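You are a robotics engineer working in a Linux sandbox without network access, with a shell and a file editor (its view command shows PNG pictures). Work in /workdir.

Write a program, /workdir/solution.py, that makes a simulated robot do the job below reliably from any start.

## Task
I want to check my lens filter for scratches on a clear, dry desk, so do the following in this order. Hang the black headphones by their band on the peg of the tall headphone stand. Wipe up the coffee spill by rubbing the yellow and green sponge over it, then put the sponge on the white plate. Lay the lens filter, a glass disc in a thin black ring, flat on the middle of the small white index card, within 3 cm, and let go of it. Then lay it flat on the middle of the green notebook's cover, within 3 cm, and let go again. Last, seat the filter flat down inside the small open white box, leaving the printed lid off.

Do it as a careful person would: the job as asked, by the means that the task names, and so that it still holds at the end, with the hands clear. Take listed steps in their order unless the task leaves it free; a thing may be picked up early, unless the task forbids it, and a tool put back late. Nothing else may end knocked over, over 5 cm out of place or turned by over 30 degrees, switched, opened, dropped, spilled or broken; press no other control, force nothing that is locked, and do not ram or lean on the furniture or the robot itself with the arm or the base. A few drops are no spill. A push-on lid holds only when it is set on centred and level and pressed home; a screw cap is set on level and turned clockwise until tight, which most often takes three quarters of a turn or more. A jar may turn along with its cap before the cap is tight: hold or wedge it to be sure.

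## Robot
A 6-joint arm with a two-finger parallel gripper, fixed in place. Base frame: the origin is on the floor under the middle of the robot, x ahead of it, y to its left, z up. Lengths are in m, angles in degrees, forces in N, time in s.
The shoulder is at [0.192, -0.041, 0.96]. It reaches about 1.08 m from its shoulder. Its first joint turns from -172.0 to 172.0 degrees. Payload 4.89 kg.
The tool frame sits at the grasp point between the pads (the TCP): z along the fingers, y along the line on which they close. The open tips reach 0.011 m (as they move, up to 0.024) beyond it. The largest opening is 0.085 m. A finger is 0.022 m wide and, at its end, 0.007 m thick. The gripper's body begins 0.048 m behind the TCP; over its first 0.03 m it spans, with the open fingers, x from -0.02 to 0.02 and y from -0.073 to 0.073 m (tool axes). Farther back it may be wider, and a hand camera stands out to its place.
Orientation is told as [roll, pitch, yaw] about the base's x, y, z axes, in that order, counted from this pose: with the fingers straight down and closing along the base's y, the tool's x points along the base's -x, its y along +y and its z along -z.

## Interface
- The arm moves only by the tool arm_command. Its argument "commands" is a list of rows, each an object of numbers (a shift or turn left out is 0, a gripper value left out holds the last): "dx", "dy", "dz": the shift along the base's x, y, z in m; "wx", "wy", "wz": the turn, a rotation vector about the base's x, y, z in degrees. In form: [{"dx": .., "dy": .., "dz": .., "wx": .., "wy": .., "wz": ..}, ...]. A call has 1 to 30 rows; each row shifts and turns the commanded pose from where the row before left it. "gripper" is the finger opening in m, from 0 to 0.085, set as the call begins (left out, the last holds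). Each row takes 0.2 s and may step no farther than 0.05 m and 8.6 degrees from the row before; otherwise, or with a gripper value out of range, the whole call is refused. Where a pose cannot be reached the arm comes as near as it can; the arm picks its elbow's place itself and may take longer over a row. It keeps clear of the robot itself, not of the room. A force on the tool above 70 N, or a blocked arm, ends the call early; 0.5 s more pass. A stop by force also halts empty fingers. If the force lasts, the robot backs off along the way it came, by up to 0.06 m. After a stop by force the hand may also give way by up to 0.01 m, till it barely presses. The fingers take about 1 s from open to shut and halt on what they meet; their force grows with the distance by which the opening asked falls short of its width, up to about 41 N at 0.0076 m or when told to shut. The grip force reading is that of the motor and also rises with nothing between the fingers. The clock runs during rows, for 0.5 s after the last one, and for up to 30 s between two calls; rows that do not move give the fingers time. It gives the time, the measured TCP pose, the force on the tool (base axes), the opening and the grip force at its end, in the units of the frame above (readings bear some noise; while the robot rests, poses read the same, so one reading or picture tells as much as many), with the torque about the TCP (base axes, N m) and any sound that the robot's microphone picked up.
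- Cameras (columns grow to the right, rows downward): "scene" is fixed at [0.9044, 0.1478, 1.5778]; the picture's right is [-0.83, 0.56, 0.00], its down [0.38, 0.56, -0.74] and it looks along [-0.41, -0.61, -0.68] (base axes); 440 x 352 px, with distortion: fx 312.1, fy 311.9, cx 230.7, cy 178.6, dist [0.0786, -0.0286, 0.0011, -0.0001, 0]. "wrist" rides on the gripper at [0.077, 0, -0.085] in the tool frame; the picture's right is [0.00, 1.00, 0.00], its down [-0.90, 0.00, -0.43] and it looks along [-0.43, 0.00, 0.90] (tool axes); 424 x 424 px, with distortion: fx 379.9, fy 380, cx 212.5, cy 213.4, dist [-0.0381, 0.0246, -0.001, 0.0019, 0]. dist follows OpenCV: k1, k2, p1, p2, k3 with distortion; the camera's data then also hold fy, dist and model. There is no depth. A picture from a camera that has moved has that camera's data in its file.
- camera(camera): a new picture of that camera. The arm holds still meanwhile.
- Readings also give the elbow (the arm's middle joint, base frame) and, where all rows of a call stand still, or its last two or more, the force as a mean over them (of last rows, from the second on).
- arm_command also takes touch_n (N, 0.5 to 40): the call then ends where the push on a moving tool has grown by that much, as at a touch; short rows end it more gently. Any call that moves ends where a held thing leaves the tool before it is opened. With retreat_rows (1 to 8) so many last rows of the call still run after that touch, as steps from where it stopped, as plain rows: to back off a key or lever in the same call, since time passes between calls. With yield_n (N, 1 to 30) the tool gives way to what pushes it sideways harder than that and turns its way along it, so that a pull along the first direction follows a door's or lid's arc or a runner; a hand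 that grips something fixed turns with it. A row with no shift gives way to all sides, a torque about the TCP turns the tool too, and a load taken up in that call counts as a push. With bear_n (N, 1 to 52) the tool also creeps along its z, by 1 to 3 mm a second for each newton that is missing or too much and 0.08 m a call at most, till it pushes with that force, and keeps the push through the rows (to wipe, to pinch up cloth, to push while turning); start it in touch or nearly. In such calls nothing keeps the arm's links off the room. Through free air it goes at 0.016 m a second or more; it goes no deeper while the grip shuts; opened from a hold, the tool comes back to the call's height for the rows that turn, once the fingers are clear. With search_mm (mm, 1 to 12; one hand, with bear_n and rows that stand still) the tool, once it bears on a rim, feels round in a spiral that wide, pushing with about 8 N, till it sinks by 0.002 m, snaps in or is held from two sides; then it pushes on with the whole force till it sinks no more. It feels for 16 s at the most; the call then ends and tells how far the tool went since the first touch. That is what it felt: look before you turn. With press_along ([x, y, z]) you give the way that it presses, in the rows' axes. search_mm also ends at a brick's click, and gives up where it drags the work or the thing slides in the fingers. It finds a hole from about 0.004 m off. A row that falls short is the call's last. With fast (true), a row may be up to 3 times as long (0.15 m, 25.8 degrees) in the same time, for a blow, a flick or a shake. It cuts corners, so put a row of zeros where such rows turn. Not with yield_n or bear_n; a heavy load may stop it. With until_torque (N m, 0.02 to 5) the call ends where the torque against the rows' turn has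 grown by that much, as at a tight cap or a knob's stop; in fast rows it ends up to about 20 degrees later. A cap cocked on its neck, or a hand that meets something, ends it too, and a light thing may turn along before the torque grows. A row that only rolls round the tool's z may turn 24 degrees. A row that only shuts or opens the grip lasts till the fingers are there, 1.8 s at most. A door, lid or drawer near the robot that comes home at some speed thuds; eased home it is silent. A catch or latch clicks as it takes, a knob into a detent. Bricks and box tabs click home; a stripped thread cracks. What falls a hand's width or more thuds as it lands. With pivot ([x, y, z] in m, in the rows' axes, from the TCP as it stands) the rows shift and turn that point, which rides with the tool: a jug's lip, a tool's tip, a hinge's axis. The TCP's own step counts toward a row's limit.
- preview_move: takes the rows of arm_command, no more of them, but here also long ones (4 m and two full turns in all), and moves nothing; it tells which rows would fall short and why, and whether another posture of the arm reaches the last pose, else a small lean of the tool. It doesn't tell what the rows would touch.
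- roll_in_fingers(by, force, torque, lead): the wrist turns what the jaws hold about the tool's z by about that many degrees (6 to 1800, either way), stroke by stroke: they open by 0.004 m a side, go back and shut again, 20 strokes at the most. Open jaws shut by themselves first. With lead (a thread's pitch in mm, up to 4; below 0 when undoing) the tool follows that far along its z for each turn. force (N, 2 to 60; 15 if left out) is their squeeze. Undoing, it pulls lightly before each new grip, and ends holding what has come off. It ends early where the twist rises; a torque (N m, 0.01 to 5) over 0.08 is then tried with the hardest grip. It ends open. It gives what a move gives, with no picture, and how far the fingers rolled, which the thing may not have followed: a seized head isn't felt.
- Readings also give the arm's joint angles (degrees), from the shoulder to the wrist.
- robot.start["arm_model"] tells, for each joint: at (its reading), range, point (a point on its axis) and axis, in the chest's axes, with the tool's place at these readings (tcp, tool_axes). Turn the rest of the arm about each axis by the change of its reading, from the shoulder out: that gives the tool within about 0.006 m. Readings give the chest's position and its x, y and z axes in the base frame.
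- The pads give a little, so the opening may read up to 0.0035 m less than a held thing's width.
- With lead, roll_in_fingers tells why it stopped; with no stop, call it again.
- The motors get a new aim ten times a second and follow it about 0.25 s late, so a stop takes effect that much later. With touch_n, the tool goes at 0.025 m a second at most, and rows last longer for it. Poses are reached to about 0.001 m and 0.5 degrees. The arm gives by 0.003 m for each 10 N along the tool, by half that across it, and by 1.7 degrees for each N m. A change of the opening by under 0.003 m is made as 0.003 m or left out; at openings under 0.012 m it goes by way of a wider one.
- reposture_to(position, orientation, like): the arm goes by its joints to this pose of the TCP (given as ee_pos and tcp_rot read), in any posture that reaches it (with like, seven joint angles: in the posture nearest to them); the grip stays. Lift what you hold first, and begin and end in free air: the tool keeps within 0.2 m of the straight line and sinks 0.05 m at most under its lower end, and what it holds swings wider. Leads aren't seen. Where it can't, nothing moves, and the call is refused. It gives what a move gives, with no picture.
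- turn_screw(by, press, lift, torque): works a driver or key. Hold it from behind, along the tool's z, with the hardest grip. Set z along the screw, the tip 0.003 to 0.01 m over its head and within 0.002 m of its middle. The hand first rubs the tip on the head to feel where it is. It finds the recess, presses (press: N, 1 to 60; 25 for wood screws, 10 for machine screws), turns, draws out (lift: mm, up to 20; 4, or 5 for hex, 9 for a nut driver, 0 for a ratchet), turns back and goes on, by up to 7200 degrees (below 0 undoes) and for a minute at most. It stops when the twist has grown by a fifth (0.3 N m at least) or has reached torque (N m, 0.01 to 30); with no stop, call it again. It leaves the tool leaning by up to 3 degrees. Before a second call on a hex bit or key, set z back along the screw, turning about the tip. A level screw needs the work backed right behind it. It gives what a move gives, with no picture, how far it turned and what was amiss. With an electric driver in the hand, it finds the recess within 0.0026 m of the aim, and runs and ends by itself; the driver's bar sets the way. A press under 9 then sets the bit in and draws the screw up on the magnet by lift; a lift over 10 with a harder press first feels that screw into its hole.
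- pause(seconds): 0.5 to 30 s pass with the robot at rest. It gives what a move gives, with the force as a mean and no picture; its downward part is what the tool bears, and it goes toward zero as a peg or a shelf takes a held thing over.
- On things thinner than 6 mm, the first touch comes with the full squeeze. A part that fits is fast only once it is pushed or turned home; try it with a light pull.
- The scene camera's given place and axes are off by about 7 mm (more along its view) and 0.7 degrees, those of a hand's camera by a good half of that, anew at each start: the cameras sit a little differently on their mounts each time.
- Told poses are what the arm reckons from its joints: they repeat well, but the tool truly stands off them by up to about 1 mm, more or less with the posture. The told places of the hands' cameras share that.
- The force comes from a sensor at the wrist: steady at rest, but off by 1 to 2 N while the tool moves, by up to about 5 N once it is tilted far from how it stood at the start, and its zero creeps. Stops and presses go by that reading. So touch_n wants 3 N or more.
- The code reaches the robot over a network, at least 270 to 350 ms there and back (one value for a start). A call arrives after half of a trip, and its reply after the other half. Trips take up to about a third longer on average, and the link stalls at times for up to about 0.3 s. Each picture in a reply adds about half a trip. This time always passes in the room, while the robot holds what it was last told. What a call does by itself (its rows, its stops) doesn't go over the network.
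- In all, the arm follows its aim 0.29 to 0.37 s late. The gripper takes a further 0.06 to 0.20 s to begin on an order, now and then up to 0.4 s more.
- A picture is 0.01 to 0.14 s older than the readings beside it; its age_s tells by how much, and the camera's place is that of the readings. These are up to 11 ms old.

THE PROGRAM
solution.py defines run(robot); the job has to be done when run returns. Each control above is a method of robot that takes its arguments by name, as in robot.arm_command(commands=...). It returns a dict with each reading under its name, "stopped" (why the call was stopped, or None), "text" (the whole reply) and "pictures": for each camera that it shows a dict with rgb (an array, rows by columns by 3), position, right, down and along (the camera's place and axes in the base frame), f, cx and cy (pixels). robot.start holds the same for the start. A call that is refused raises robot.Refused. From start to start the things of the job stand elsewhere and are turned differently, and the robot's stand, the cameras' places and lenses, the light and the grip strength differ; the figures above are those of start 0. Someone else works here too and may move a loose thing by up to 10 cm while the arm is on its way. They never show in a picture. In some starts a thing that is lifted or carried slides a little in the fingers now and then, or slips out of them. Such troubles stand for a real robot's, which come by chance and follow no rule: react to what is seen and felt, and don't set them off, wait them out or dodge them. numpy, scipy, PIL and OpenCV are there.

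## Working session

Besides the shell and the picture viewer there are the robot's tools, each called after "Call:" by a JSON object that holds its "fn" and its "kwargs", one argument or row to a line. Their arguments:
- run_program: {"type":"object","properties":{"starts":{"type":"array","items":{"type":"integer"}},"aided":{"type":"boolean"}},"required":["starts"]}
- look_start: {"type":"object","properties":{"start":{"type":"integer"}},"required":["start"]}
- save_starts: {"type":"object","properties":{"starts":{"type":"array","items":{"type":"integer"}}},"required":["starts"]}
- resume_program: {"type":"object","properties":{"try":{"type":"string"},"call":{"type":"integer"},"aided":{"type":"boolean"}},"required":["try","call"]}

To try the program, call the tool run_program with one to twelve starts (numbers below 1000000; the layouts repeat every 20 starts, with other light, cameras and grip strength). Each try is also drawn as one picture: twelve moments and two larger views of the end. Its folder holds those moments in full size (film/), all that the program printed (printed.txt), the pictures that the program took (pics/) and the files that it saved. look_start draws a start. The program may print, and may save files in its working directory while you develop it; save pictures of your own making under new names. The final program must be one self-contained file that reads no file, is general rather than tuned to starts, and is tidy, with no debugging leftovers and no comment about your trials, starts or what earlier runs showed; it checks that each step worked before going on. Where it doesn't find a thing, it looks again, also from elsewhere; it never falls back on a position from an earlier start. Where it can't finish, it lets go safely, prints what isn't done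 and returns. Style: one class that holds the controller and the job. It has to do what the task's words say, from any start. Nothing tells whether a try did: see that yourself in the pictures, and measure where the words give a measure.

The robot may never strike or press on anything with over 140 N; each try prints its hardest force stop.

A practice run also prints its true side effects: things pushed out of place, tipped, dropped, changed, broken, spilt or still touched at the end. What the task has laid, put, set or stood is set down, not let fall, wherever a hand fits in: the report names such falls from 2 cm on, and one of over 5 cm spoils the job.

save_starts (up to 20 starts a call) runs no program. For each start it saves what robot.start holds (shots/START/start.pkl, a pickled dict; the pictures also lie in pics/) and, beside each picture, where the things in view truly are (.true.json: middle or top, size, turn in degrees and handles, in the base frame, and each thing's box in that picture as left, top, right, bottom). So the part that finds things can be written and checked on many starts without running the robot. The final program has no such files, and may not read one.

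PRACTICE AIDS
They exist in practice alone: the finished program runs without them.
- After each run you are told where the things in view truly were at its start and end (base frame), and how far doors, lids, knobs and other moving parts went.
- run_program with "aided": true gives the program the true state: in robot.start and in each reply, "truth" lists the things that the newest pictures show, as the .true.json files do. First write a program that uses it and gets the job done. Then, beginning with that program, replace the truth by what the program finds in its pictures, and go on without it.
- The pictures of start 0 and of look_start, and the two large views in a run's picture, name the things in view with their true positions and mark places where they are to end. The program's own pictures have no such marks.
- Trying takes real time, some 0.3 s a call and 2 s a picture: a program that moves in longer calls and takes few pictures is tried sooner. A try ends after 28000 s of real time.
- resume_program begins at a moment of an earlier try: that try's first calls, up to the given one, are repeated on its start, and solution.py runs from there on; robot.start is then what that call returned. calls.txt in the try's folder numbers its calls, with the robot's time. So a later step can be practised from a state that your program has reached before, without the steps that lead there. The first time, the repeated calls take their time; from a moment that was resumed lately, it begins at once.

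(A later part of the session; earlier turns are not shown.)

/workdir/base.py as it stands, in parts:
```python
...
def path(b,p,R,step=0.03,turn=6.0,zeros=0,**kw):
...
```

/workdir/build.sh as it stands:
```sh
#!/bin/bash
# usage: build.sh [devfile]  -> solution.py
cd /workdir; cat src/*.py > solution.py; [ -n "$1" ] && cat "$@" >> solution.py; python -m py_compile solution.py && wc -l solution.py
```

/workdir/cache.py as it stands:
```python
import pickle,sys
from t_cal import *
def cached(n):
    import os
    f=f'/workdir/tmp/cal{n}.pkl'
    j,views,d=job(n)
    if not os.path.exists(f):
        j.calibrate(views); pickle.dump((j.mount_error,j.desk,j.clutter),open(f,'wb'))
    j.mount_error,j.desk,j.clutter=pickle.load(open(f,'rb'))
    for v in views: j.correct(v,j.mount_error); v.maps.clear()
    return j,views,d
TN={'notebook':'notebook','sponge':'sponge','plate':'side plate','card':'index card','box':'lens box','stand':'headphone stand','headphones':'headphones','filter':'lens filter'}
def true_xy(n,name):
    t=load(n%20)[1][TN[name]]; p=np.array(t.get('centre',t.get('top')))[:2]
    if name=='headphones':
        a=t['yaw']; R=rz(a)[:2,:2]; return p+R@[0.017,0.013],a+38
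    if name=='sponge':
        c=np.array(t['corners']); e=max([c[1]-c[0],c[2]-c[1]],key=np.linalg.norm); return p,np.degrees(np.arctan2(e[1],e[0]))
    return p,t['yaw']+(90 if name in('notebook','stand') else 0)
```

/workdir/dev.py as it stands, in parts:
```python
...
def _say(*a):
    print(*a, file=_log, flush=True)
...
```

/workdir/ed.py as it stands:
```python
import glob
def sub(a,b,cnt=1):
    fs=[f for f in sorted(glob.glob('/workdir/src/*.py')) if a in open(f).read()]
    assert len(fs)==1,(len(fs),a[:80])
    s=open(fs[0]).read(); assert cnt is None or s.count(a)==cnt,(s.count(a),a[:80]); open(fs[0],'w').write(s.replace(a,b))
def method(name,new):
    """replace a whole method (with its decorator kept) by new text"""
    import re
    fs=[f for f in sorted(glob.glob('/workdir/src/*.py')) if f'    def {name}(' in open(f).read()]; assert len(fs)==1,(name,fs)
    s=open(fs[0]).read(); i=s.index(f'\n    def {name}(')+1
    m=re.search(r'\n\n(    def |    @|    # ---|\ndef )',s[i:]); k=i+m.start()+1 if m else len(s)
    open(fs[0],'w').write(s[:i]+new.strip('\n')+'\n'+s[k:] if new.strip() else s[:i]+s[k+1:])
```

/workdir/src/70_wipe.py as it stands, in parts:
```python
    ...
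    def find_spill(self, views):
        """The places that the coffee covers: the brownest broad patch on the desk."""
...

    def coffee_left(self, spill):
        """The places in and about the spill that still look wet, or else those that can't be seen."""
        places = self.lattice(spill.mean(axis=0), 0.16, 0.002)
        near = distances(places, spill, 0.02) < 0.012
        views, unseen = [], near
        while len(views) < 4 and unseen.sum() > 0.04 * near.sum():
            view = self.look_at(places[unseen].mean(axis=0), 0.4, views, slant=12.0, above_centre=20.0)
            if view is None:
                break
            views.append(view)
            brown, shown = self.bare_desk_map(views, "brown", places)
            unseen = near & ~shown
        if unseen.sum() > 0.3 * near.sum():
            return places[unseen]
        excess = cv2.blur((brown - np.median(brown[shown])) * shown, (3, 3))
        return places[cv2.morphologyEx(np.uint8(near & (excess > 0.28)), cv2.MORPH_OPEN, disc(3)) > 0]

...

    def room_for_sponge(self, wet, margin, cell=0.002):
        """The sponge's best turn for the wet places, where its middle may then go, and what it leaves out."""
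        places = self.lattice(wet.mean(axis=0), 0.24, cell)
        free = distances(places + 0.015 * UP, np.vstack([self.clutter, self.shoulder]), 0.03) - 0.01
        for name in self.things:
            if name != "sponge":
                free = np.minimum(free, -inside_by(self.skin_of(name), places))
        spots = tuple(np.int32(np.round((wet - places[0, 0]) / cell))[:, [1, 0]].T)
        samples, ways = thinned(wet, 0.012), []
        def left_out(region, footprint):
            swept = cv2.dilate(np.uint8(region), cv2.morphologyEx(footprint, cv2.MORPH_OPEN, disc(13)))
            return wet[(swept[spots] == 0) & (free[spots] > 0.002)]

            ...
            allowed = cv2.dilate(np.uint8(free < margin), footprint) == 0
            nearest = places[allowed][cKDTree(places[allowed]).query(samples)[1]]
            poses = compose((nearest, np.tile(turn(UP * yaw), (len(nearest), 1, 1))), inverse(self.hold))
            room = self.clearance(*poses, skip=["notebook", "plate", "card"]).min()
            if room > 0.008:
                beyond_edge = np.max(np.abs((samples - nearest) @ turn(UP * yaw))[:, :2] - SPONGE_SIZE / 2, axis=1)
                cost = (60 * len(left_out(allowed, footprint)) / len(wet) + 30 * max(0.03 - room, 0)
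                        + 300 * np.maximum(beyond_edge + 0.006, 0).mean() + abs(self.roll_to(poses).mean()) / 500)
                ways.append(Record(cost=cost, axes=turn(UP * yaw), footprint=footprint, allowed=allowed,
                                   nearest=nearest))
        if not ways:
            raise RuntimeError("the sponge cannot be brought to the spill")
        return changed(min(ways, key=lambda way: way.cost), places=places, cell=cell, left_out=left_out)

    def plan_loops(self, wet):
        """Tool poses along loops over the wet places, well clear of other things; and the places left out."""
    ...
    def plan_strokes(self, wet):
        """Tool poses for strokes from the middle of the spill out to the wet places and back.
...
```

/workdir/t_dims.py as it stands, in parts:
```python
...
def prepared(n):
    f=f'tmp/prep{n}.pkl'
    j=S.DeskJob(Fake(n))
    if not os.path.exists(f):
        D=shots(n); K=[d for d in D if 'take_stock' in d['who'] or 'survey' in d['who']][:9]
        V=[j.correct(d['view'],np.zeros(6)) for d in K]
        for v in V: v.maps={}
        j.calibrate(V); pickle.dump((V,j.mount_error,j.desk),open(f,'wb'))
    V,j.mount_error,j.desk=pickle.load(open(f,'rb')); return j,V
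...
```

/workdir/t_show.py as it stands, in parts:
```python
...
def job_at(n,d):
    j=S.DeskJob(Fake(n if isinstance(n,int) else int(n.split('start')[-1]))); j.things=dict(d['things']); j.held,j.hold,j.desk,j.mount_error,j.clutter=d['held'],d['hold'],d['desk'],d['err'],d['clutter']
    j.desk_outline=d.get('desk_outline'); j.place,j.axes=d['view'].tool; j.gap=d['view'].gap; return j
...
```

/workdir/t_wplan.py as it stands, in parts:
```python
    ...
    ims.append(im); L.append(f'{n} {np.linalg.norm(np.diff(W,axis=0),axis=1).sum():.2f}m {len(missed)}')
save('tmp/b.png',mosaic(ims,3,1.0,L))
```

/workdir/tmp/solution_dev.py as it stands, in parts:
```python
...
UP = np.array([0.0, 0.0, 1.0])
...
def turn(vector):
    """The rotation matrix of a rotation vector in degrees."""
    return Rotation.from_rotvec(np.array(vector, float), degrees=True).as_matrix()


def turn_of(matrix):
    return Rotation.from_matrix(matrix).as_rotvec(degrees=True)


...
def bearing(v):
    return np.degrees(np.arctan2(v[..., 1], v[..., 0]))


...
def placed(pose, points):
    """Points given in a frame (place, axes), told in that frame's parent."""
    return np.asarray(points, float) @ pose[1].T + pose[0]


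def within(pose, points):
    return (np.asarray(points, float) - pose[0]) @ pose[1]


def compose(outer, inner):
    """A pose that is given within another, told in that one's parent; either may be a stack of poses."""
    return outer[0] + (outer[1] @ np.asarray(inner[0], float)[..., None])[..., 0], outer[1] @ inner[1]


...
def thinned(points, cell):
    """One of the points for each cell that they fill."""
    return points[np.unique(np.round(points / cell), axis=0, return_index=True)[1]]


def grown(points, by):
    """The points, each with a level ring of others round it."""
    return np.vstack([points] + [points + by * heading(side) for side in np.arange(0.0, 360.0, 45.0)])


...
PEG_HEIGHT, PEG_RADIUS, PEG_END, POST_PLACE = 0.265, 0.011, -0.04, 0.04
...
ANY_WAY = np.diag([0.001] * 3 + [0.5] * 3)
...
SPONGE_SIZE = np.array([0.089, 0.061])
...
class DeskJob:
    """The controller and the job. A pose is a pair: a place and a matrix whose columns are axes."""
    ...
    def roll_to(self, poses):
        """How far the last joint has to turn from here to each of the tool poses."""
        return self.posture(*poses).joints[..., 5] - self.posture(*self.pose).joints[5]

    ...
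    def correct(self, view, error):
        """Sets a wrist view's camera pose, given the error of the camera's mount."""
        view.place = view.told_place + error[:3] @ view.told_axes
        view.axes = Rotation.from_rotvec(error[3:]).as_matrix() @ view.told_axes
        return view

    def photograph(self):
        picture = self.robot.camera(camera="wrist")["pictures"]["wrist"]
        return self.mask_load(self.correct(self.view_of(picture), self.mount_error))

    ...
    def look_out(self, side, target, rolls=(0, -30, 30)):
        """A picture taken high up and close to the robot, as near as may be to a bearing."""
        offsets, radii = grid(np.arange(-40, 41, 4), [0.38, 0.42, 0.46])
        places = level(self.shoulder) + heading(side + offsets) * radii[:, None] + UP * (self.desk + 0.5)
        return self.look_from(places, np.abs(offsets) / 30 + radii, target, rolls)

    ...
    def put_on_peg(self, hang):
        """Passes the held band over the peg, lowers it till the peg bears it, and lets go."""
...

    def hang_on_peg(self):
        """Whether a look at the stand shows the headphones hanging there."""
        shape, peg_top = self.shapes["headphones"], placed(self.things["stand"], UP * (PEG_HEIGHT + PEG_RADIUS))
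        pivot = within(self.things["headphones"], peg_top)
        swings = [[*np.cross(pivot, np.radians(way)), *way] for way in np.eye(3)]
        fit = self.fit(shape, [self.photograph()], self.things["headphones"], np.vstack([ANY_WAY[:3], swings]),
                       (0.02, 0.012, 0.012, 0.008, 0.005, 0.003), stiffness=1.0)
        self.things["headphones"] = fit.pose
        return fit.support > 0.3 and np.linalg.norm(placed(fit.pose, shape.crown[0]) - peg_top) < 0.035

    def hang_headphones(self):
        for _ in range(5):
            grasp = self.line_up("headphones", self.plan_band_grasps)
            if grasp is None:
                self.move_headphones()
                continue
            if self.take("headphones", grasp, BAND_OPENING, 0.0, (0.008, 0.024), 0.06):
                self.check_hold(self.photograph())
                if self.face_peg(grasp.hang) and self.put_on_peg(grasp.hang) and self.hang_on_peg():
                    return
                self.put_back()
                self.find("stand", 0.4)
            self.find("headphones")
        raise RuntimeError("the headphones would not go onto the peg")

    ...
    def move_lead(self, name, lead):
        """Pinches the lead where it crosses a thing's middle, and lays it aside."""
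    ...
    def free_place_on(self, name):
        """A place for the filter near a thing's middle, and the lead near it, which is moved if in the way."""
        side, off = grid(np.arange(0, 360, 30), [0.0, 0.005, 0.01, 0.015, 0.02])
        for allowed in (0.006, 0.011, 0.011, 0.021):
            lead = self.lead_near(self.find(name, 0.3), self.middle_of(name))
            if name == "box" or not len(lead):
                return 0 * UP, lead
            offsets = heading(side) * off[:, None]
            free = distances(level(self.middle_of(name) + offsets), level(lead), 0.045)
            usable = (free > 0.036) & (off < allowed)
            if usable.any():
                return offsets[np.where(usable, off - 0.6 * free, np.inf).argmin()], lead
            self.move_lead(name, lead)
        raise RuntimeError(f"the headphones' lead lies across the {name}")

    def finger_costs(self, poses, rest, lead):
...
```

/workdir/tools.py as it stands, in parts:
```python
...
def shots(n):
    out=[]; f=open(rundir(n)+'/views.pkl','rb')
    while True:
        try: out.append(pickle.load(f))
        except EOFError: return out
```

View /workdir/tmp/b.png

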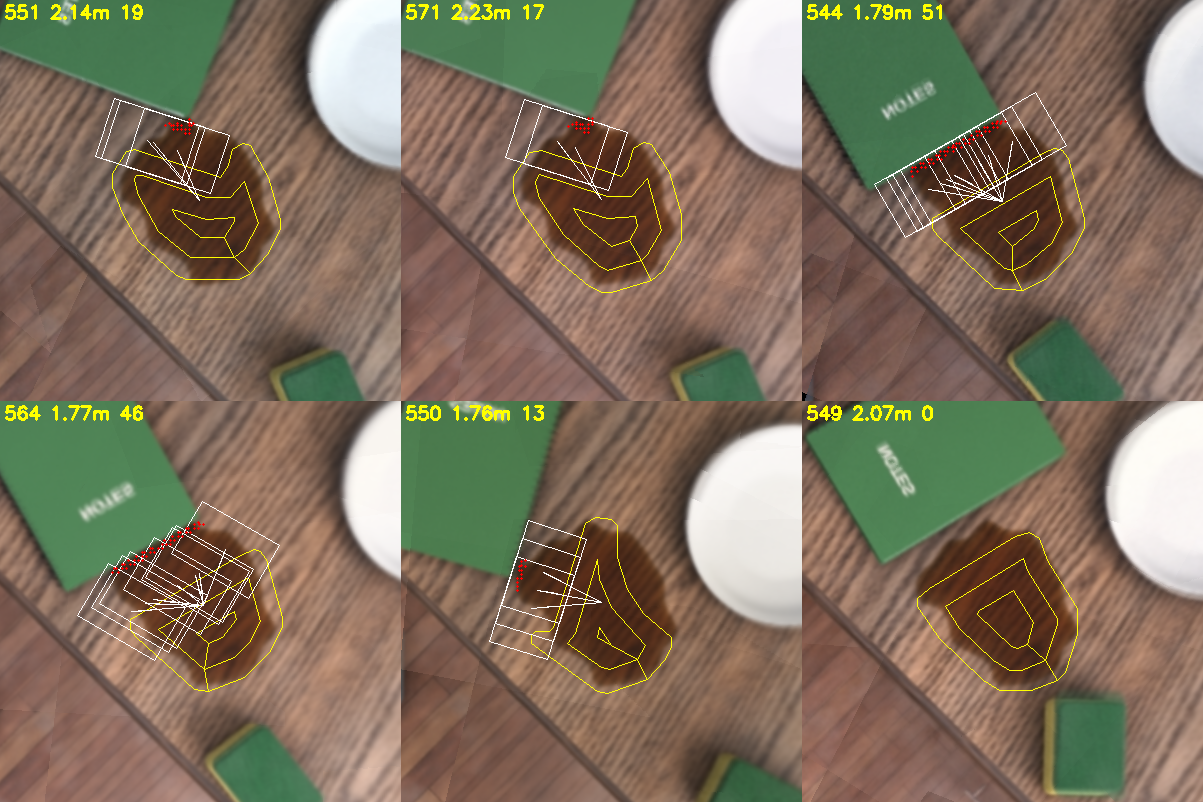

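```bash
cd /workdir && cat > t_wc.py <<'E'
import sys,inspect,textwrap
from t_dims import *
from t_show import job_at
src=textwrap.dedent(inspect.getsource(S.DeskJob.room_for_sponge)).replace("            ways.append(","            margin<0 and print(yaw,round(room,3),len(left_out(allowed, footprint)),len(wet),round(300 * np.maximum(beyond_edge + 0.006, 0).mean(),2),round(abs(self.roll_to(poses).mean())),round(cost,2))\n            ways.append(")
ns=dict(vars(S)); exec(src,ns); S.DeskJob.room_for_sponge=ns['room_for_sponge']
for n in [int(a) for a in sys.argv[1:]]:
    D=shots(n); K=[d for d in D if 'take_stock' in d['who'] or 'survey' in d['who']]
    j=job_at(n,D[len(K)]); V=[j.correct(x['view'],j.mount_error) for x in K]
    for v in V: v.maps={}
    spill=j.find_spill(V)
    k=[i for i,d in enumerate(D) if 'coffee_left' in d['who']][0]; j=job_at(n,D[k-1]); j.things=dict(D[k]['things'])
    j.spill=spill; poses,missed=j.plan_loops(S.thinned(S.grown(spill,.006),.004)); j.plan_strokes(missed)
E
python t_wc.py 564 | column -c 200
```

```text
bash: column: command not found
Exception ignored on flushing sys.stdout:
BrokenPipeError: [Errno 32] Broken pipe
```

```bash
cd /workdir && python t_wc.py 564 | paste - - -
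```

```text
6.0 0.023 0 205 3.16 158 3.68	12.0 0.03 0 205 2.64 153 2.96	18.0 0.039 10 205 2.02 148 5.24
24.0 0.053 0 205 1.38 143 1.67	30.0 0.06 0 205 1.13 138 1.41	36.0 0.035 0 205 1.72 132 1.98
42.0 0.037 0 205 1.85 127 2.11	48.0 0.049 0 205 1.88 121 2.13	54.0 0.06 0 205 1.56 116 1.79
60.0 0.06 0 205 1.32 110 1.54	66.0 0.06 0 205 1.65 105 1.86	72.0 0.048 0 205 1.76 100 1.96
78.0 0.036 0 205 1.78 94 1.97	84.0 0.028 0 205 1.89 89 2.14	90.0 0.022 0 205 1.92 83 2.34
96.0 0.019 0 205 1.79 78 2.27	102.0 0.018 0 205 2.21 72 2.71	108.0 0.019 0 205 2.72 66 3.19
114.0 0.02 10 205 3.29 60 6.64	120.0 0.024 0 205 3.03 53 3.31	126.0 0.032 0 205 2.97 47 3.06
132.0 0.04 0 205 2.76 40 2.84	138.0 0.052 0 205 2.29 33 2.36	144.0 0.06 0 205 1.71 26 1.76
150.0 0.06 0 205 1.22 19 1.26	156.0 0.06 0 205 1.82 13 1.85	162.0 0.06 0 205 2.4 6 2.42
168.0 0.06 0 205 2.91 0 2.92	174.0 0.06 0 205 3.08 7 3.1	180.0 0.06 0 205 3.46 14 3.49
186.0 0.06 0 205 3.16 21 3.2	192.0 0.06 0 205 2.64 28 2.7	198.0 0.06 10 205 2.02 35 5.02
204.0 0.06 0 205 1.38 42 1.47	210.0 0.06 0 205 1.13 50 1.23	216.0 0.06 0 205 1.72 57 1.83
222.0 0.06 0 205 1.85 64 1.98	228.0 0.06 0 205 1.88 71 2.03	234.0 0.06 0 205 1.56 78 1.71
240.0 0.06 0 205 1.32 85 1.49	246.0 0.06 0 205 1.65 92 1.83	276.0 0.027 0 205 1.79 238 2.36
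282.0 0.018 0 205 2.21 232 3.03	288.0 0.013 0 205 2.72 226 3.67	306.0 0.013 0 205 2.97 209 3.89
312.0 0.02 0 205 2.76 204 3.46	318.0 0.03 0 205 2.29 198 2.7	324.0 0.029 0 205 1.71 193 2.13
330.0 0.024 0 205 1.22 187 1.78	336.0 0.015 0 205 1.82 182 2.64	342.0 0.018 0 205 2.4 177 3.11
```

```bash
cd /workdir && python - <<'E'
import sys; sys.path.insert(0,'/workdir')
from ed import sub
sub("""                beyond_edge = np.max(np.abs((samples - nearest) @ turn(UP * yaw))[:, :2] - SPONGE_SIZE / 2, axis=1)
                cost = (60 * len(left_out(allowed, footprint)) / len(wet) + 30 * max(0.03 - room, 0)
                        + 300 * np.maximum(beyond_edge + 0.006, 0).mean() + abs(self.roll_to(poses).mean()) / 500)
""","""                from_edges = SPONGE_SIZE / 2 - np.abs((samples - nearest) @ turn(UP * yaw))[:, :2]
                cost = (60 * len(left_out(allowed, footprint)) / len(wet) + 30 * max(0.03 - room, 0)
                        + 500 * np.maximum(0.008 - from_edges, 0).mean() + abs(self.roll_to(poses).mean()) / 500)
""")
E
./build.sh; sed -i 's/mosaic(ims,3,1.0,L)/mosaic(ims,5 if len(ims)>6 else 3,.7 if len(ims)>6 else 1.0,L)/' t_wplan.py; ls -d runs/03[5-8]* runs/041* | tr '\n' ' '
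```

```text
1774 solution.py
runs/035_start400 runs/035_start401 runs/035_start402 runs/035_start403 runs/035_start404 runs/035_start405 runs/035_start406 runs/035_start407 runs/035_start408 runs/035_start409 runs/035_start410 runs/035_start411 runs/036_start411 runs/036_start412 runs/036_start413 runs/036_start414 runs/036_start415 runs/036_start416 runs/036_start417 runs/036_start418 runs/036_start419 runs/036_start423 runs/036_start426 runs/036_start431 runs/037_start417 runs/037_start423 runs/037_start425 runs/037_start431 runs/037_start437 runs/037_start443 runs/037_start451 runs/037_start471 runs/038_start483 runs/038_start485 runs/038_start491 runs/038_start497 runs/038_start503 runs/038_start511 runs/038_start523 runs/038_start531 runs/041_start541 runs/041_start542 runs/041_start544 runs/041_start549 runs/041_start550 runs/041_start551 runs/041_start564 runs/041_start571 
```

```bash
cd /workdir && time python t_wplan.py 400 401 402 403 564 405 406 407 408 409 410 551 412 413 414 415 416 417 418 419
```

```text
real	0m31.046s
user	0m31.122s
sys	0m0.873s
```

View /workdir/tmp/b.png

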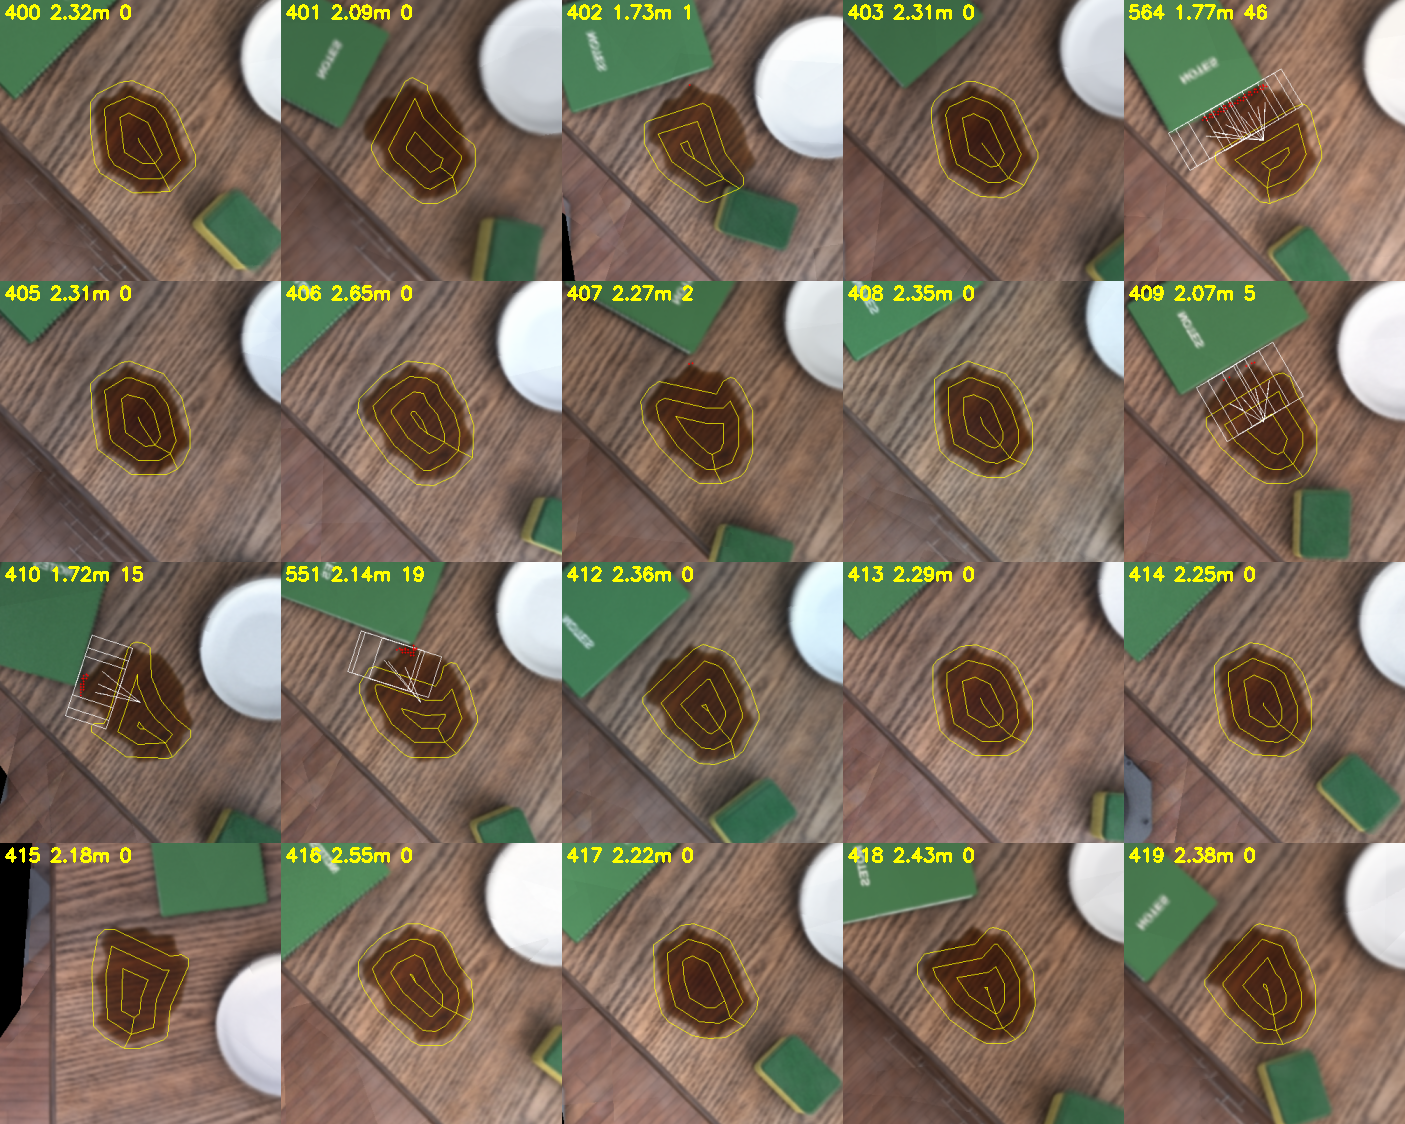

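```bash
cd /workdir && python - <<'E'
import sys; sys.path.insert(0,'/workdir')
from ed import sub
sub("            if len(wet) <= 3:\n","            if not len(wet):\n")
E
sed -n 1,58p src/80_filter*.py; sed -n 104,400p src/80_filter*.py; cat src/90_job*.py
```

```text
    # ------------------------------------------------------------------ lens filter

    def middle_of(self, name):
        return self.things[name][0] + UP * SURFACES[name][2]

    def lead_near(self, views, centre):
        """The places about a centre where the pictures show a long, dark cable."""
        places = self.lattice(centre + 0.002 * UP, 0.11, 0.001)
        ridge, shown = self.desk_map(views[:1], "ridge", places)
        shown &= np.linalg.norm(level(places - self.things["filter"][0]), axis=-1) > 0.036
        strokes = cv2.morphologyEx(np.uint8(shown & (ridge > 0.5)), cv2.MORPH_OPEN, disc(3))
        _, labels, sizes, _ = cv2.connectedComponentsWithStats(strokes)
        return places[(labels > 0) & (np.hypot(sizes[:, 2], sizes[:, 3]) > 60)[labels]]

    def lead_height(self, start, end, cell=0.002):
        """How high over the desk the lead stands between two places, where three pictures agree on a long line."""
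        ahead, views = level(end - start), []
        steps = np.mgrid[0:np.linalg.norm(ahead) + cell:cell, -0.055:0.055:cell, 0.03:0.15:cell]
        way = placed((level(start) + UP * self.desk, turn(UP * bearing(ahead))), np.moveaxis(steps, 0, -1))
        sightings = np.zeros(way.shape[:3], int)
        for _ in range(3):
            view = self.look_at(way.mean(axis=(0, 1, 2)), 0.36, views, above_centre=8.0)
            if view:
                views.append(view)
                ridge, shown = self.sample(view, "ridge", self.project(view, way.reshape(len(way), -1, 3)))
                sightings += (shown & (ridge > 0.3)).reshape(sightings.shape)
        labels = ndimage.label(sightings == 3, np.ones((3, 3, 3)))[0]
        pieces = [way[labels == label] for label in np.flatnonzero(np.bincount(labels.ravel()) > 40) if label]
        return max([piece[:, 2].max() - self.desk for piece in pieces
                    if all(np.linalg.norm(np.ptp(self.project(view, piece), axis=0)) > 42 for view in views)],
                   default=0.0)

    def lead_moves(self, name, lead, aside):
        """Ways to pinch the lead, so far along it from a thing's middle, and to lay it beside that thing."""
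        middle = self.middle_of(name)
        spot = lead[np.linalg.norm(lead - middle, axis=1).argmin()]
        for step in (aside, 0.0):
            near = lead[np.linalg.norm(lead - spot, axis=1) < 0.022]
            along = np.linalg.svd(level(near - near.mean(axis=0)), full_matrices=False)[2][0]
            along *= np.sign(np.cross(UP, along) @ (middle - self.shoulder))
            spot = lead[np.linalg.norm(lead - spot - step * along, axis=1).argmin()]
        spot, across = level(near.mean(axis=0)) + UP * middle[2], np.cross(UP, along)
        facing, side, far, lean, swing = grid([-1, 1], [1, -1], [0.1, 0.085, 0.07, 0.055], [0, 15, 30, 45],
                                              [0, -25, 25])
        axes = self.leaning(along * facing[:, None], 0 * lean)
        pinches = spot - self.tip_length(LEAD_OPENING) * axes[..., 2], axes
        tips = spot + across * (side * far - across @ (spot - middle))[:, None] + UP * (0.011 + lean[:, None] / 1e4)
        axes = turn(UP * swing[:, None]) @ turn(along * lean[:, None]) @ axes
        ends = tips - self.tip_length(0.0) * axes[..., 2], axes
        stations = pinches, raised(pinches, 0.04), ends, raised(ends, 0.02), backed(ends, 0.06)
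        room = np.min([self.clearance(*pose, gap=LEAD_OPENING, skip=[name, "card", "notebook"])
                       for pose in stations], axis=0)
        costs = ((side < 0) - 20 * far + (lean / 38) ** 3 + np.abs(swing) / 60 + 16 * abs(aside)
                 + 50 * np.maximum(0.025 - room, 0) + np.abs(self.roll_to(pinches)) / 600)
        return [Record(cost=costs[i], pinch=picked(pinches, i), end=picked(ends, i))
                for i in np.flatnonzero(room > 0.005)]

    def plan_filter_grasps(self, lead):
        """The fingers' tips on either side of the filter, level with its underside and clear of the box's walls."""
        lying = self.things["filter"]
        yaw, lean = grid(np.arange(0, 360, 5), [0, -10, 10, -20, 20])
        axes = self.leaning(heading(yaw), lean)
        tips = UP * 0.011 * np.abs(np.sin(np.radians(lean)))[:, None] + 0.6 * self.off_middle() @ lying[1]
        own = tips - self.tip_length(FILTER_OPENING) * axes[..., 2], axes
        poses = backed(compose(lying, own), 0.005 if self.is_propped("filter", lying) else 0.0)
        costs = self.finger_costs(poses, lying[0] + 0.6 * self.off_middle(), lead) + np.abs(lean) / 8
        return [Record(own=picked(own, i)) for i in cheapest(costs, 6)]

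    def reach_filter(self, goal):
        """Brings the open tips down beside the filter, feeling for the surface if it lies flat on one."""
        if not (self.follow([backed(goal, 0.055)]) and self.follow([raised(goal, 0.012)], 0.01, touch_n=5)):
            return False
        if self.is_propped("filter", self.things["filter"]):
            return self.follow([goal], 0.004, touch_n=3) or self.shift(0.003 * UP)
        if self.lower(0.02) and self.place[2] < goal[0][2] + 0.0035:
            self.things["filter"] = raised(self.things["filter"], self.place[2] - goal[0][2])
            return self.shift(0.0052 * UP)
        return False

    def off_middle(self):
        """For a filter in the box: the way to the box's middle, along its length."""
        along = self.things["box"][1][:, 0]
        inside = self.surface_under(self.things["filter"][0]) == "box"
        return inside * along * (along @ (self.things["box"][0] - self.things["filter"][0]))

    def lies_askew_in_box(self):
        """Whether the filter lies in the box so that the fingers find no room beside it."""
        lying = self.things["filter"]
        return (self.surface_under(lying[0]) == "box"
                and (self.is_propped("filter", lying) or np.linalg.norm(self.off_middle()) > 0.005))

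    def nudge_filter(self):
        """With the fingers shut, pushes the filter off the box's rim, or draws it to the middle by its ring."""
        lying = self.things["filter"]
        propped = self.is_propped("filter", lying)
        way = unit(level(self.things["box"][0] - lying[0] + 0.1 * lying[1][:, 2]) if propped else self.off_middle())
        tips = level(lying[0] + way * (-0.046 if propped else 0.025)) + UP * (self.desk + BOX_HEIGHT + 0.0025)
        axes = self.leaning(np.cross(UP, [way, -way]), np.zeros(2))
        starts = tips - self.tip_length(0.0) * axes[..., 2], axes
        for start in [picked(starts, i) for i in np.argsort(np.abs(self.roll_to(starts)))]:
            if self.travel(raised(start, 0.035), gripper=0.0):
                if self.follow([start], 0.004, touch_n=5):
                    if propped:
                        self.shift(0.045 * way, 0.004, touch_n=5)
                    elif self.lower(0.03, step=0.002):
                        self.press_through([(self.place + self.off_middle(), self.axes)], 5.0, 0.003)
                self.shift(0.06 * UP)
                return

    def find_filter(self):
        """Finds the filter and what it lies on; gives the lead near it."""
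        views = self.find("filter", 0.28)
        base = self.surface_under(self.things["filter"][0])
        if base and self.notice(base, views) is None:
            self.find(base)
        return self.lead_near(views, self.things["filter"][0])

    def take_filter(self, lead):
        """Grips the filter by its ring and lifts it; tells whether it came along."""
        grasp = self.line_up("filter", lambda: self.plan_filter_grasps(lead))
        if grasp is None:
            return False
        goal = compose(self.things["filter"], grasp.own)
        opening = BOX_OPENING if self.surface_under(goal[0]) == "box" else FILTER_OPENING
        self.grip(opening)
        if self.reach_filter(goal) and self.close_on("filter", 0.055, (0.0563, 0.063)):
            self.shift(0.045 * UP, 0.008)
        if not self.held:
            self.grip(opening)
            self.follow([backed(goal, HOVER["filter"])], 0.015)
        return bool(self.held)

    def pose_for_filter(self, place, lead):
        """The best tool pose for laying the held filter at a place, or None."""
        yaw = bearing(self.things["box"][1][:, 0]) + np.arange(0.0, 360.0, 2.0)
        poses = compose((place, turn(yaw[:, None] * UP)), inverse(self.hold))
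        costs = self.finger_costs(poses, place, lead)
        return picked(poses, costs.argmin()) if np.isfinite(costs.min()) else None

    def carry_filter(self, pose, over):
        """Brings the held filter over a pose, as low as the lead, standing so high over the desk, allows."""
        height = self.desk + over + 0.04
        for place, axes in (self.pose, pose) if height > self.place[2] else ():
            if self.held:
                self.travel((level(place) + UP * height, axes), skip=["notebook", "card"])
        return self.held and self.travel(raised(pose, 0.05), skip=["notebook", "card"])

    def lay_filter(self, name, offset, lead, over):
        """Carries the held filter to a thing, and lets go when that bears it."""
        pose = self.pose_for_filter(self.middle_of(name) + offset, lead)
        if not pose or not self.carry_filter(pose, over):
            return False
        view = self.photograph()
        if not self.still_there(name, view):
            return False
        self.centre_hold(view)
        pose = self.pose_for_filter(self.middle_of(name) + offset, lead)
        if pose and self.follow([raised(pose, 0.045)], 0.01):
            if self.lower(0.055) and self.held and self.place[2] < pose[0][2] + 0.014:
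                self.lay_down(BOX_OPENING if name == "box" else FILTER_OPENING)
                return True
        self.shift(0.04 * UP, 0.008)
        return False

    def centre_hold(self, view):
        """Corrects the hold for a filter that has slid along the pads."""
        bare = changed(view, load=[], maps={})
        fit = self.fit(SHAPES["filter"], [bare], compose(self.pose, self.hold), ON_DESK[:2], stiffness=1.0)
        if fit.support > 0.6:
            self.hold = compose(inverse(self.pose), fit.pose)

    def filter_lies_on(self, name):
        """Whether a look shows the filter lying flat at the middle of a thing."""
        if self.notice("filter", self.find(name, 0.3)[:1], 0.06) is None:
            self.find("filter", 0.28)
        lying = self.things["filter"]
        return np.linalg.norm(level(lying[0] - self.things[name][0])) < 0.024 and not self.is_propped("filter", lying)

    def move_filter(self, name):
        for _ in range(7):
            offset, lead = self.free_place_on(name)
            lead_by_filter = self.find_filter()
            if not self.lies_askew_in_box():
                over = self.lead_height(self.things["filter"][0], self.middle_of(name) + offset)
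                laid = self.take_filter(lead_by_filter) and self.lay_filter(name, offset, lead, over)
                if laid and self.filter_lies_on(name):
                    return
                self.put_back()
            elif name != "box" or self.is_propped("filter", self.things["filter"]):
                self.nudge_filter()
            else:
                break
        if not self.filter_lies_on(name):
            raise RuntimeError(f"the filter could not be laid at the middle of the {name}")

    # ------------------------------------------------------------------ the job

    def look_around(self):
        self.leave_mast()
        views = self.take_stock()
        self.spill = self.find_spill(views)
        if self.spill is None:
            self.spill = self.find_spill(views + self.survey(8.0))
        if self.spill is None:
            raise RuntimeError("no spill was seen")

    def clear_off(self):
        """Sets down what is held and lifts the hand clear of everything."""
        try:
            self.put_back()
        except RuntimeError:
            self.set_down(self.place[2] - self.desk)
        for rise in (0.15, 0.1, 0.05):
            if self.travel(raised(self.pose, rise)):
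                return

    def work(self):
        steps = [("look over the desk", self.look_around),
                 ("hang up the headphones", self.hang_headphones),
                 ("wipe up the spill", self.wipe_spill),
                 ("put the sponge on the plate", self.put_sponge_on_plate),
                 ("lay the filter on the card", lambda: self.move_filter("card")),
                 ("lay the filter on the notebook", lambda: self.move_filter("notebook")),
                 ("seat the filter in the box", lambda: self.move_filter("box"))]
        for done, (_, step) in enumerate(steps):
            try:
                step()
            except Exception as trouble:
                print(f"Not done: {', '.join(name for name, _ in steps[done:])} ({trouble}).")
                self.clear_off()
                return
        print("All steps are done.")


def run(robot):
    DeskJob(robot).work()
```

```bash
cd /workdir && cat src/30_cam*.py | sed -n 1,400p | grep -n "def " ; grep -n "def look_at" -B32 -A28 src/*.py | cut -d- -f3- | cut -c1-140; grep -n "    def fit(" -A62 src/30_cam.py | cut -c1-140
```

```text
3:    def view_of(self, picture):
15:    def correct(self, view, error):
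21:    def photograph(self):
25:    def mask_load(self, view):
33:    def project(view, points):
47:    def rays(view, pixels):
51:    def on_plane(self, view, pixels, height):
55:    def camera_poses(self, places, target, roll, above_centre=0.0):
68:    def look_from(self, places, costs, target, rolls=(0, -40, 40), above_centre=3.0):
84:    def look_at(self, target, distance, unlike=(), slant=0.0, above_centre=3.0):
94:    def look_out(self, side, target, rolls=(0, -30, 30)):
100:    def survey(self, shift=0.0):
        rays = self.rays(view, pixels)
        return view.place + rays * ((height - view.place[2]) / np.minimum(rays[:, 2], -1e-3))[:, None]

    def camera_poses(self, places, target, roll, above_centre=0.0):
        """Tool poses that put the wrist camera at the places, with the target so far above its centre."""
        sight = unit(target - places)
        outward = unit(level(target - self.shoulder))
        down = axes_from(sight, outward + 0.7 * UP)
        a = np.radians(roll)[..., None]
        down = axes_from(sight, down[..., 0] * np.cos(a) + down[..., 1] * np.sin(a))[..., 0]
        b = np.radians(above_centre)
        along, down = sight * np.cos(b) + down * np.sin(b), down * np.cos(b) - sight * np.sin(b)
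        axes = np.stack([np.cross(down, along), down, along], axis=-1) @ CAMERA_AXES
        axes = axes_from(axes[..., 2], axes[..., 0])
        return places - axes @ CAMERA_PLACE, axes

    def look_from(self, places, costs, target, rolls=(0, -40, 40), above_centre=3.0):
        """A picture of the target from the cheapest of the camera places that the arm can take, or None."""
        which, roll = grid(range(len(places)), rolls)
        which = which.astype(int)
        places, axes = self.camera_poses(places[which], target, roll, above_centre)
        room = self.clearance(places, axes, self.gap if self.held else OPEN, self.load_balls())
        costs = costs[which] + np.abs(self.roll_to((places, axes))) / 900 + 10 * np.maximum(0.04 - room, 0)
        if self.held:
            costs += 8 * np.maximum(0.1 - inside_by(self.desk_outline, places), 0)
        for i in [i for i in np.argsort(costs) if room[i] > 0.02][:6]:
            if self.travel((places[i], axes[i])):
                if not self.held and self.gap < 0.06:
                    self.grip(OPEN)
                return self.photograph()
        return None

src/30_cam.py:84:    def look_at(self, target, distance, unlike=(), slant=0.0, above_centre=3.0):
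        """A picture from about that far and that slant, from a side that other views did not take."""
        slants, sides, scales = grid([0.1, 12, 24, 36, 48, 60], np.arange(0, 360, 30), [1.0, 1.25, 1.6])
        away = heading(sides) * np.sin(np.radians(slants))[:, None] + UP * np.cos(np.radians(slants))[:, None]
        places = target + away * distance * scales[:, None]
        costs = np.abs(slants - slant) / 100 + (scales - 1) + 0.3 * np.linalg.norm(places - self.place, axis=1)
        for view in unlike:
            costs += 2 * np.maximum(0.5 - np.linalg.norm(away - unit(view.place - target), axis=1), 0)
        return self.look_from(places, costs, target, np.arange(-150, 181, 30), above_centre)

    def look_out(self, side, target, rolls=(0, -30, 30)):
        """A picture taken high up and close to the robot, as near as may be to a bearing."""
        offsets, radii = grid(np.arange(-40, 41, 4), [0.38, 0.42, 0.46])
        places = level(self.shoulder) + heading(side + offsets) * radii[:, None] + UP * (self.desk + 0.5)
        return self.look_from(places, np.abs(offsets) / 30 + radii, target, rolls)

    def survey(self, shift=0.0):
        """Pictures of the work area that the scene camera watches."""
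        scene = self.view_of(self.robot.start["pictures"]["scene"])
        ahead = bearing(self.on_plane(scene, [scene.matrix[:2, 2]], self.desk)[0] - self.shoulder) + shift
        stations = [(44, 60, 0.58, 0), (34, 38, 0.54, 0), (26, 22, 0.88, -150), (14, 16, 0.52, -60), (4, 8, 0.88, 0),
                    (0, -6, 0.52, 0), (-10, -28, 0.52, 40), (-16, -26, 0.88, 0), (-26, -44, 0.6, 0)]
        if bearing(turn(-ahead * UP) @ (self.place - self.shoulder)) < 0:
            stations.reverse()
        views = [self.look_out(ahead + side, level(self.shoulder) + heading(ahead + aim) * far + UP * self.desk,
                               (roll, roll - 20, roll + 20)) for side, aim, far, roll in stations]
        return [view for view in views if view]
```

```bash
cd /workdir && grep -n "def fit(" -A52 src/*.py | cut -d- -f3- | cut -c1-140; grep -n "def notice" -A75 src/40_find.py | cut -d- -f2- | cut -c1-140
```

```text
src/40_find.py:117:    def fit(self, shape, views, pose, freedom=ON_DESK, reaches=CLOSE, stiffness=0.0):
        """Moves a shape till its outline lies on the pictures' edges.

        The rows of freedom are the small shifts and turns, in the shape's own frame, that it may make;
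        stiffness holds it to the pose that it begins with.
        Gives the pose; support: the share of the outline that the pictures bear out; seen: the share that
        the best one shows; merit: over 1 for a fit to be believed; and rank: to choose among such fits.
        """
        def moved(x):
            motion = x @ freedom
            return compose(pose, (motion[:3], turn(motion[3:])))

        support, seen, gone = 0.0, [], np.zeros(len(freedom))
        for reach in reaches:
            slopes, offsets, weights, borne, seen = [], [], [], [], []
            for view in views:
                points, normals = self.outline(view, [placed(pose, part) for part in shape.parts])
                if not len(points):
                    continue
                offset, strength, shown, scale = self.edge_offsets(view, shape, points, normals, reach)
                seen.append(shown.mean())
                own, pixels = within(pose, points[shown]), self.project(view, points[shown])
                slopes.append(np.stack([dot(self.project(view, placed(moved(x), own)) - pixels, normals[shown])
                                        for x in np.eye(len(freedom))], axis=-1))
                offsets.append(offset[shown])
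                closeness = 1 / (1 + (offset / np.maximum(0.4 * reach * scale, 1.0)) ** 2)
                weights.append((strength ** 2 * closeness)[shown])
                borne.append((strength * (np.abs(offset) < np.maximum(0.0025 * scale, 1.6)))[shown])
            if sum(map(len, offsets)) < 15:
                return Record(shape=shape, pose=pose, support=0.0, seen=0.0, merit=0.0, rank=0.0)
            slopes, offsets, weights = np.vstack(slopes), np.concatenate(offsets), np.concatenate(weights)
            support = np.concatenate(borne).mean()
            weighted = slopes.T * weights
            change = np.linalg.solve(weighted @ slopes + (0.3 + stiffness) * np.eye(len(freedom)),
                                     weighted @ offsets - stiffness * gone)
            pose, gone = moved(change), gone + change
        return Record(shape=shape, pose=pose, support=support, seen=max(seen),
                      merit=support * min(max(seen) / 0.5, 1.0) / shape.least, rank=support * (1 - 0.15 / sum(seen)))

    def views_showing(self, views, point):
        return [view for view in views if self.sample(view, "black", self.project(view, point)[None, None])[1][0, 0]]

    def surface_under(self, place):
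        """The name of the uppermost thing at a place that others may lie on, or None for the bare desk."""
        names = [name for name, (x, y, _) in SURFACES.items()
                 if name in self.things and np.all(np.abs(within(self.things[name], place)[:2]) < (x, y))]
        return max(names, key=lambda name: SURFACES[name][2], default=None)

    def at_rest(self, name, pose):
        """A thing's pose when it lies level on whatever is under that place."""
        base = self.surface_under(pose[0]) if name in ("filter", "sponge") else None
        height = self.desk + (SURFACES[base][2] if base else 0.0)
        return level(pose[0]) + UP * height, turn(UP * bearing(pose[1][:, 0]))
229:    def notice(self, name, views, radius=0.14):
        """Brings a thing's pose up to date. Gives how far it has moved, or None if the views don't show it."""
        before = self.things[name]
        fit = self.fit(self.shape_at(name, before), self.apart(name, views), before)
        may_lean = name in CARRIED and len(views) > 1
        if fit.merit < 1.15 or (name == "filter" and fit.support < 0.8) or (may_lean and self.is_propped(name, before)):
            other = self.search(name, views, before[0], radius, may_lean=may_lean)
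            fit = other if other and (other.rank > fit.rank or fit.merit <= 1) else fit
        if fit.merit <= 1:
            return None
        self.adopt(name, fit)
        period = max(fit.shape.turns, 1)
        swing = np.linalg.norm(turn_of(fit.pose[1] @ before[1].T)) % period
        return np.linalg.norm(fit.pose[0] - before[0]) + 0.001 * min(swing, period - swing)

    def still_there(self, name, view, least=0.55):
        """Whether a close view, as far as it shows a thing's place, finds it there; refines its pose if so."""
        pose = self.things[name]
        fit = self.fit(self.shape_at(name, pose), self.apart(name, [view]), pose, stiffness=0.5)
        if fit.seen > 0.1 and fit.support < least:
            return False
        self.things[name] = fit.pose
        return True

    def search_desk(self, names, views):
        """Looks for things anywhere within the arm's reach; gives the names of those not found.

        A white thing that is doubtful at first is sought once more, apart from the others.
        """
        def seek(name, least):
            fit = self.search(name, views, self.shoulder, 1.1, 5 if name == "stand" else 50, least=least)
            self.things.pop(name, None)
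            return fit

        fits = {name: seek(name, 0.8 if name in WHITE else 1.0) for name in names}
        for name in filter(fits.get, names):
            self.adopt(name, fits[name])
        for name in sorted(WHITE.intersection(filter(fits.get, names)), key=lambda name: fits[name].merit):
            fit = fits[name] if fits[name].merit > 1.25 else seek(name, 1.0)
            if fit:
                self.adopt(name, fit)
        return [name for name in names if name not in self.things]

    def find(self, name, distance=0.3):
        """Looks for a thing where it was last, then from farther off, then everywhere; gives the views.

        What the hand carries may have fallen and lie propped up, so that is looked at from two sides.
        """
        views, wanted = [], 2 if name in CARRIED else 1
        for far in [distance] * wanted + [0.42, 0.5]:
            views += filter(None, [self.look_at(self.things[name][0], far, views,
                                                above_centre=16.0 if self.held else 5.0)])
            if len(views) >= wanted and self.notice(name, views[-2:], 0.14 if far == distance else 0.3) is not None:
                return views[-2:]
        views = self.survey()
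        if self.search_desk([name], views):
            raise RuntimeError(f"the {name} can no longer be seen")
        return views

    def take_stock(self):
        """Finds the desk, the things of the job and what stands in the way."""
        views, missing = [], list(SHAPES)
        for shift in (0.0, 13.0, -13.0):
            views += self.survey(shift)
            self.calibrate(views)
            missing = self.search_desk(missing, views)
            if not missing:
                break
        else:
            raise RuntimeError("not found: " + ", ".join(missing))
        ends = [self.things[name][0] + 0.2 * UP for name in ("stand", "headphones")]
        targets = [ends[0] + f * (ends[1] - ends[0]) for f in (0.15, 0.85)]
        sides = [bearing(targets[0] - self.shoulder) + offset for offset in (4, -28)]
        for side, target in [(0, 0), (0, 1), (1, 1), (1, 0)]:
            views += filter(None, [self.look_out(sides[side], targets[target])])
        self.calibrate(views)
```

```bash
cd /workdir && python - <<'E'
import sys; sys.path.insert(0,'/workdir')
from ed import sub, method
method("hang_on_peg",'''
    def hang_on_peg(self, view, swivels=(0,)):
        """Whether a picture shows the headphones on the peg, swivelled by about one of these angles."""
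        shape, (place, axes) = self.shapes["headphones"], self.things["headphones"]
        peg_top = placed(self.things["stand"], UP * (PEG_HEIGHT + PEG_RADIUS))
        pivot = within((place, axes), peg_top)
        freedom = np.vstack([ANY_WAY[:3], [[*np.cross(pivot, np.radians(way)), *way] for way in np.eye(3)]])
        fit = max((self.fit(shape, [view], compose((peg_top, turn(UP * swivel)), (place - peg_top, axes)), freedom,
                            (0.02, 0.012, 0.012, 0.008, 0.005, 0.003), stiffness=1.0) for swivel in swivels),
                  key=lambda fit: fit.support)
        hanging = fit.support > 0.3 and np.linalg.norm(placed(fit.pose, shape.crown[0]) - peg_top) < 0.035
        if hanging:
            self.things["headphones"] = fit.pose
        return hanging

    def still_hanging(self):
        """Looks again at the hanging headphones, since a pull on their lead can swivel them or draw them off."""
        middle = self.things["stand"][0] + 0.2 * UP
        views = (self.look_out(bearing(middle - self.shoulder) + offset, middle) for offset in (-28, 4))
        return any(self.hang_on_peg(view, (0, -15, 15, -30, 30)) for view in views if view)
''')
sub("self.put_on_peg(grasp.hang) and self.hang_on_peg():","self.put_on_peg(grasp.hang) and self.hang_on_peg(self.photograph()):")
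sub("""            self.move_lead(name, lead)
        raise""","""            self.move_lead(name, lead)
            self.still_hanging()
        raise""")
sub("""        print("All steps are done.")
""","""        print("All steps are done." if self.still_hanging() else "Not done: the headphones are not seen on the peg.")
""")
E
cat >> dev.py <<'E'
_hp = DeskJob.hang_on_peg
def _hp2(self, view, swivels=(0,)):
    b = self.things['headphones']; r = _hp(self, view, swivels); a = self.things['headphones']
    _say('  hang_on_peg', r, np.round(turn_of(a[1] @ b[1].T)), np.round(a[0] - b[0], 3)); return r
DeskJob.hang_on_peg = _hp2
E
./build.sh dev.py; awk 'length>120' src/*.py
```

```text
1846 solution.py
```

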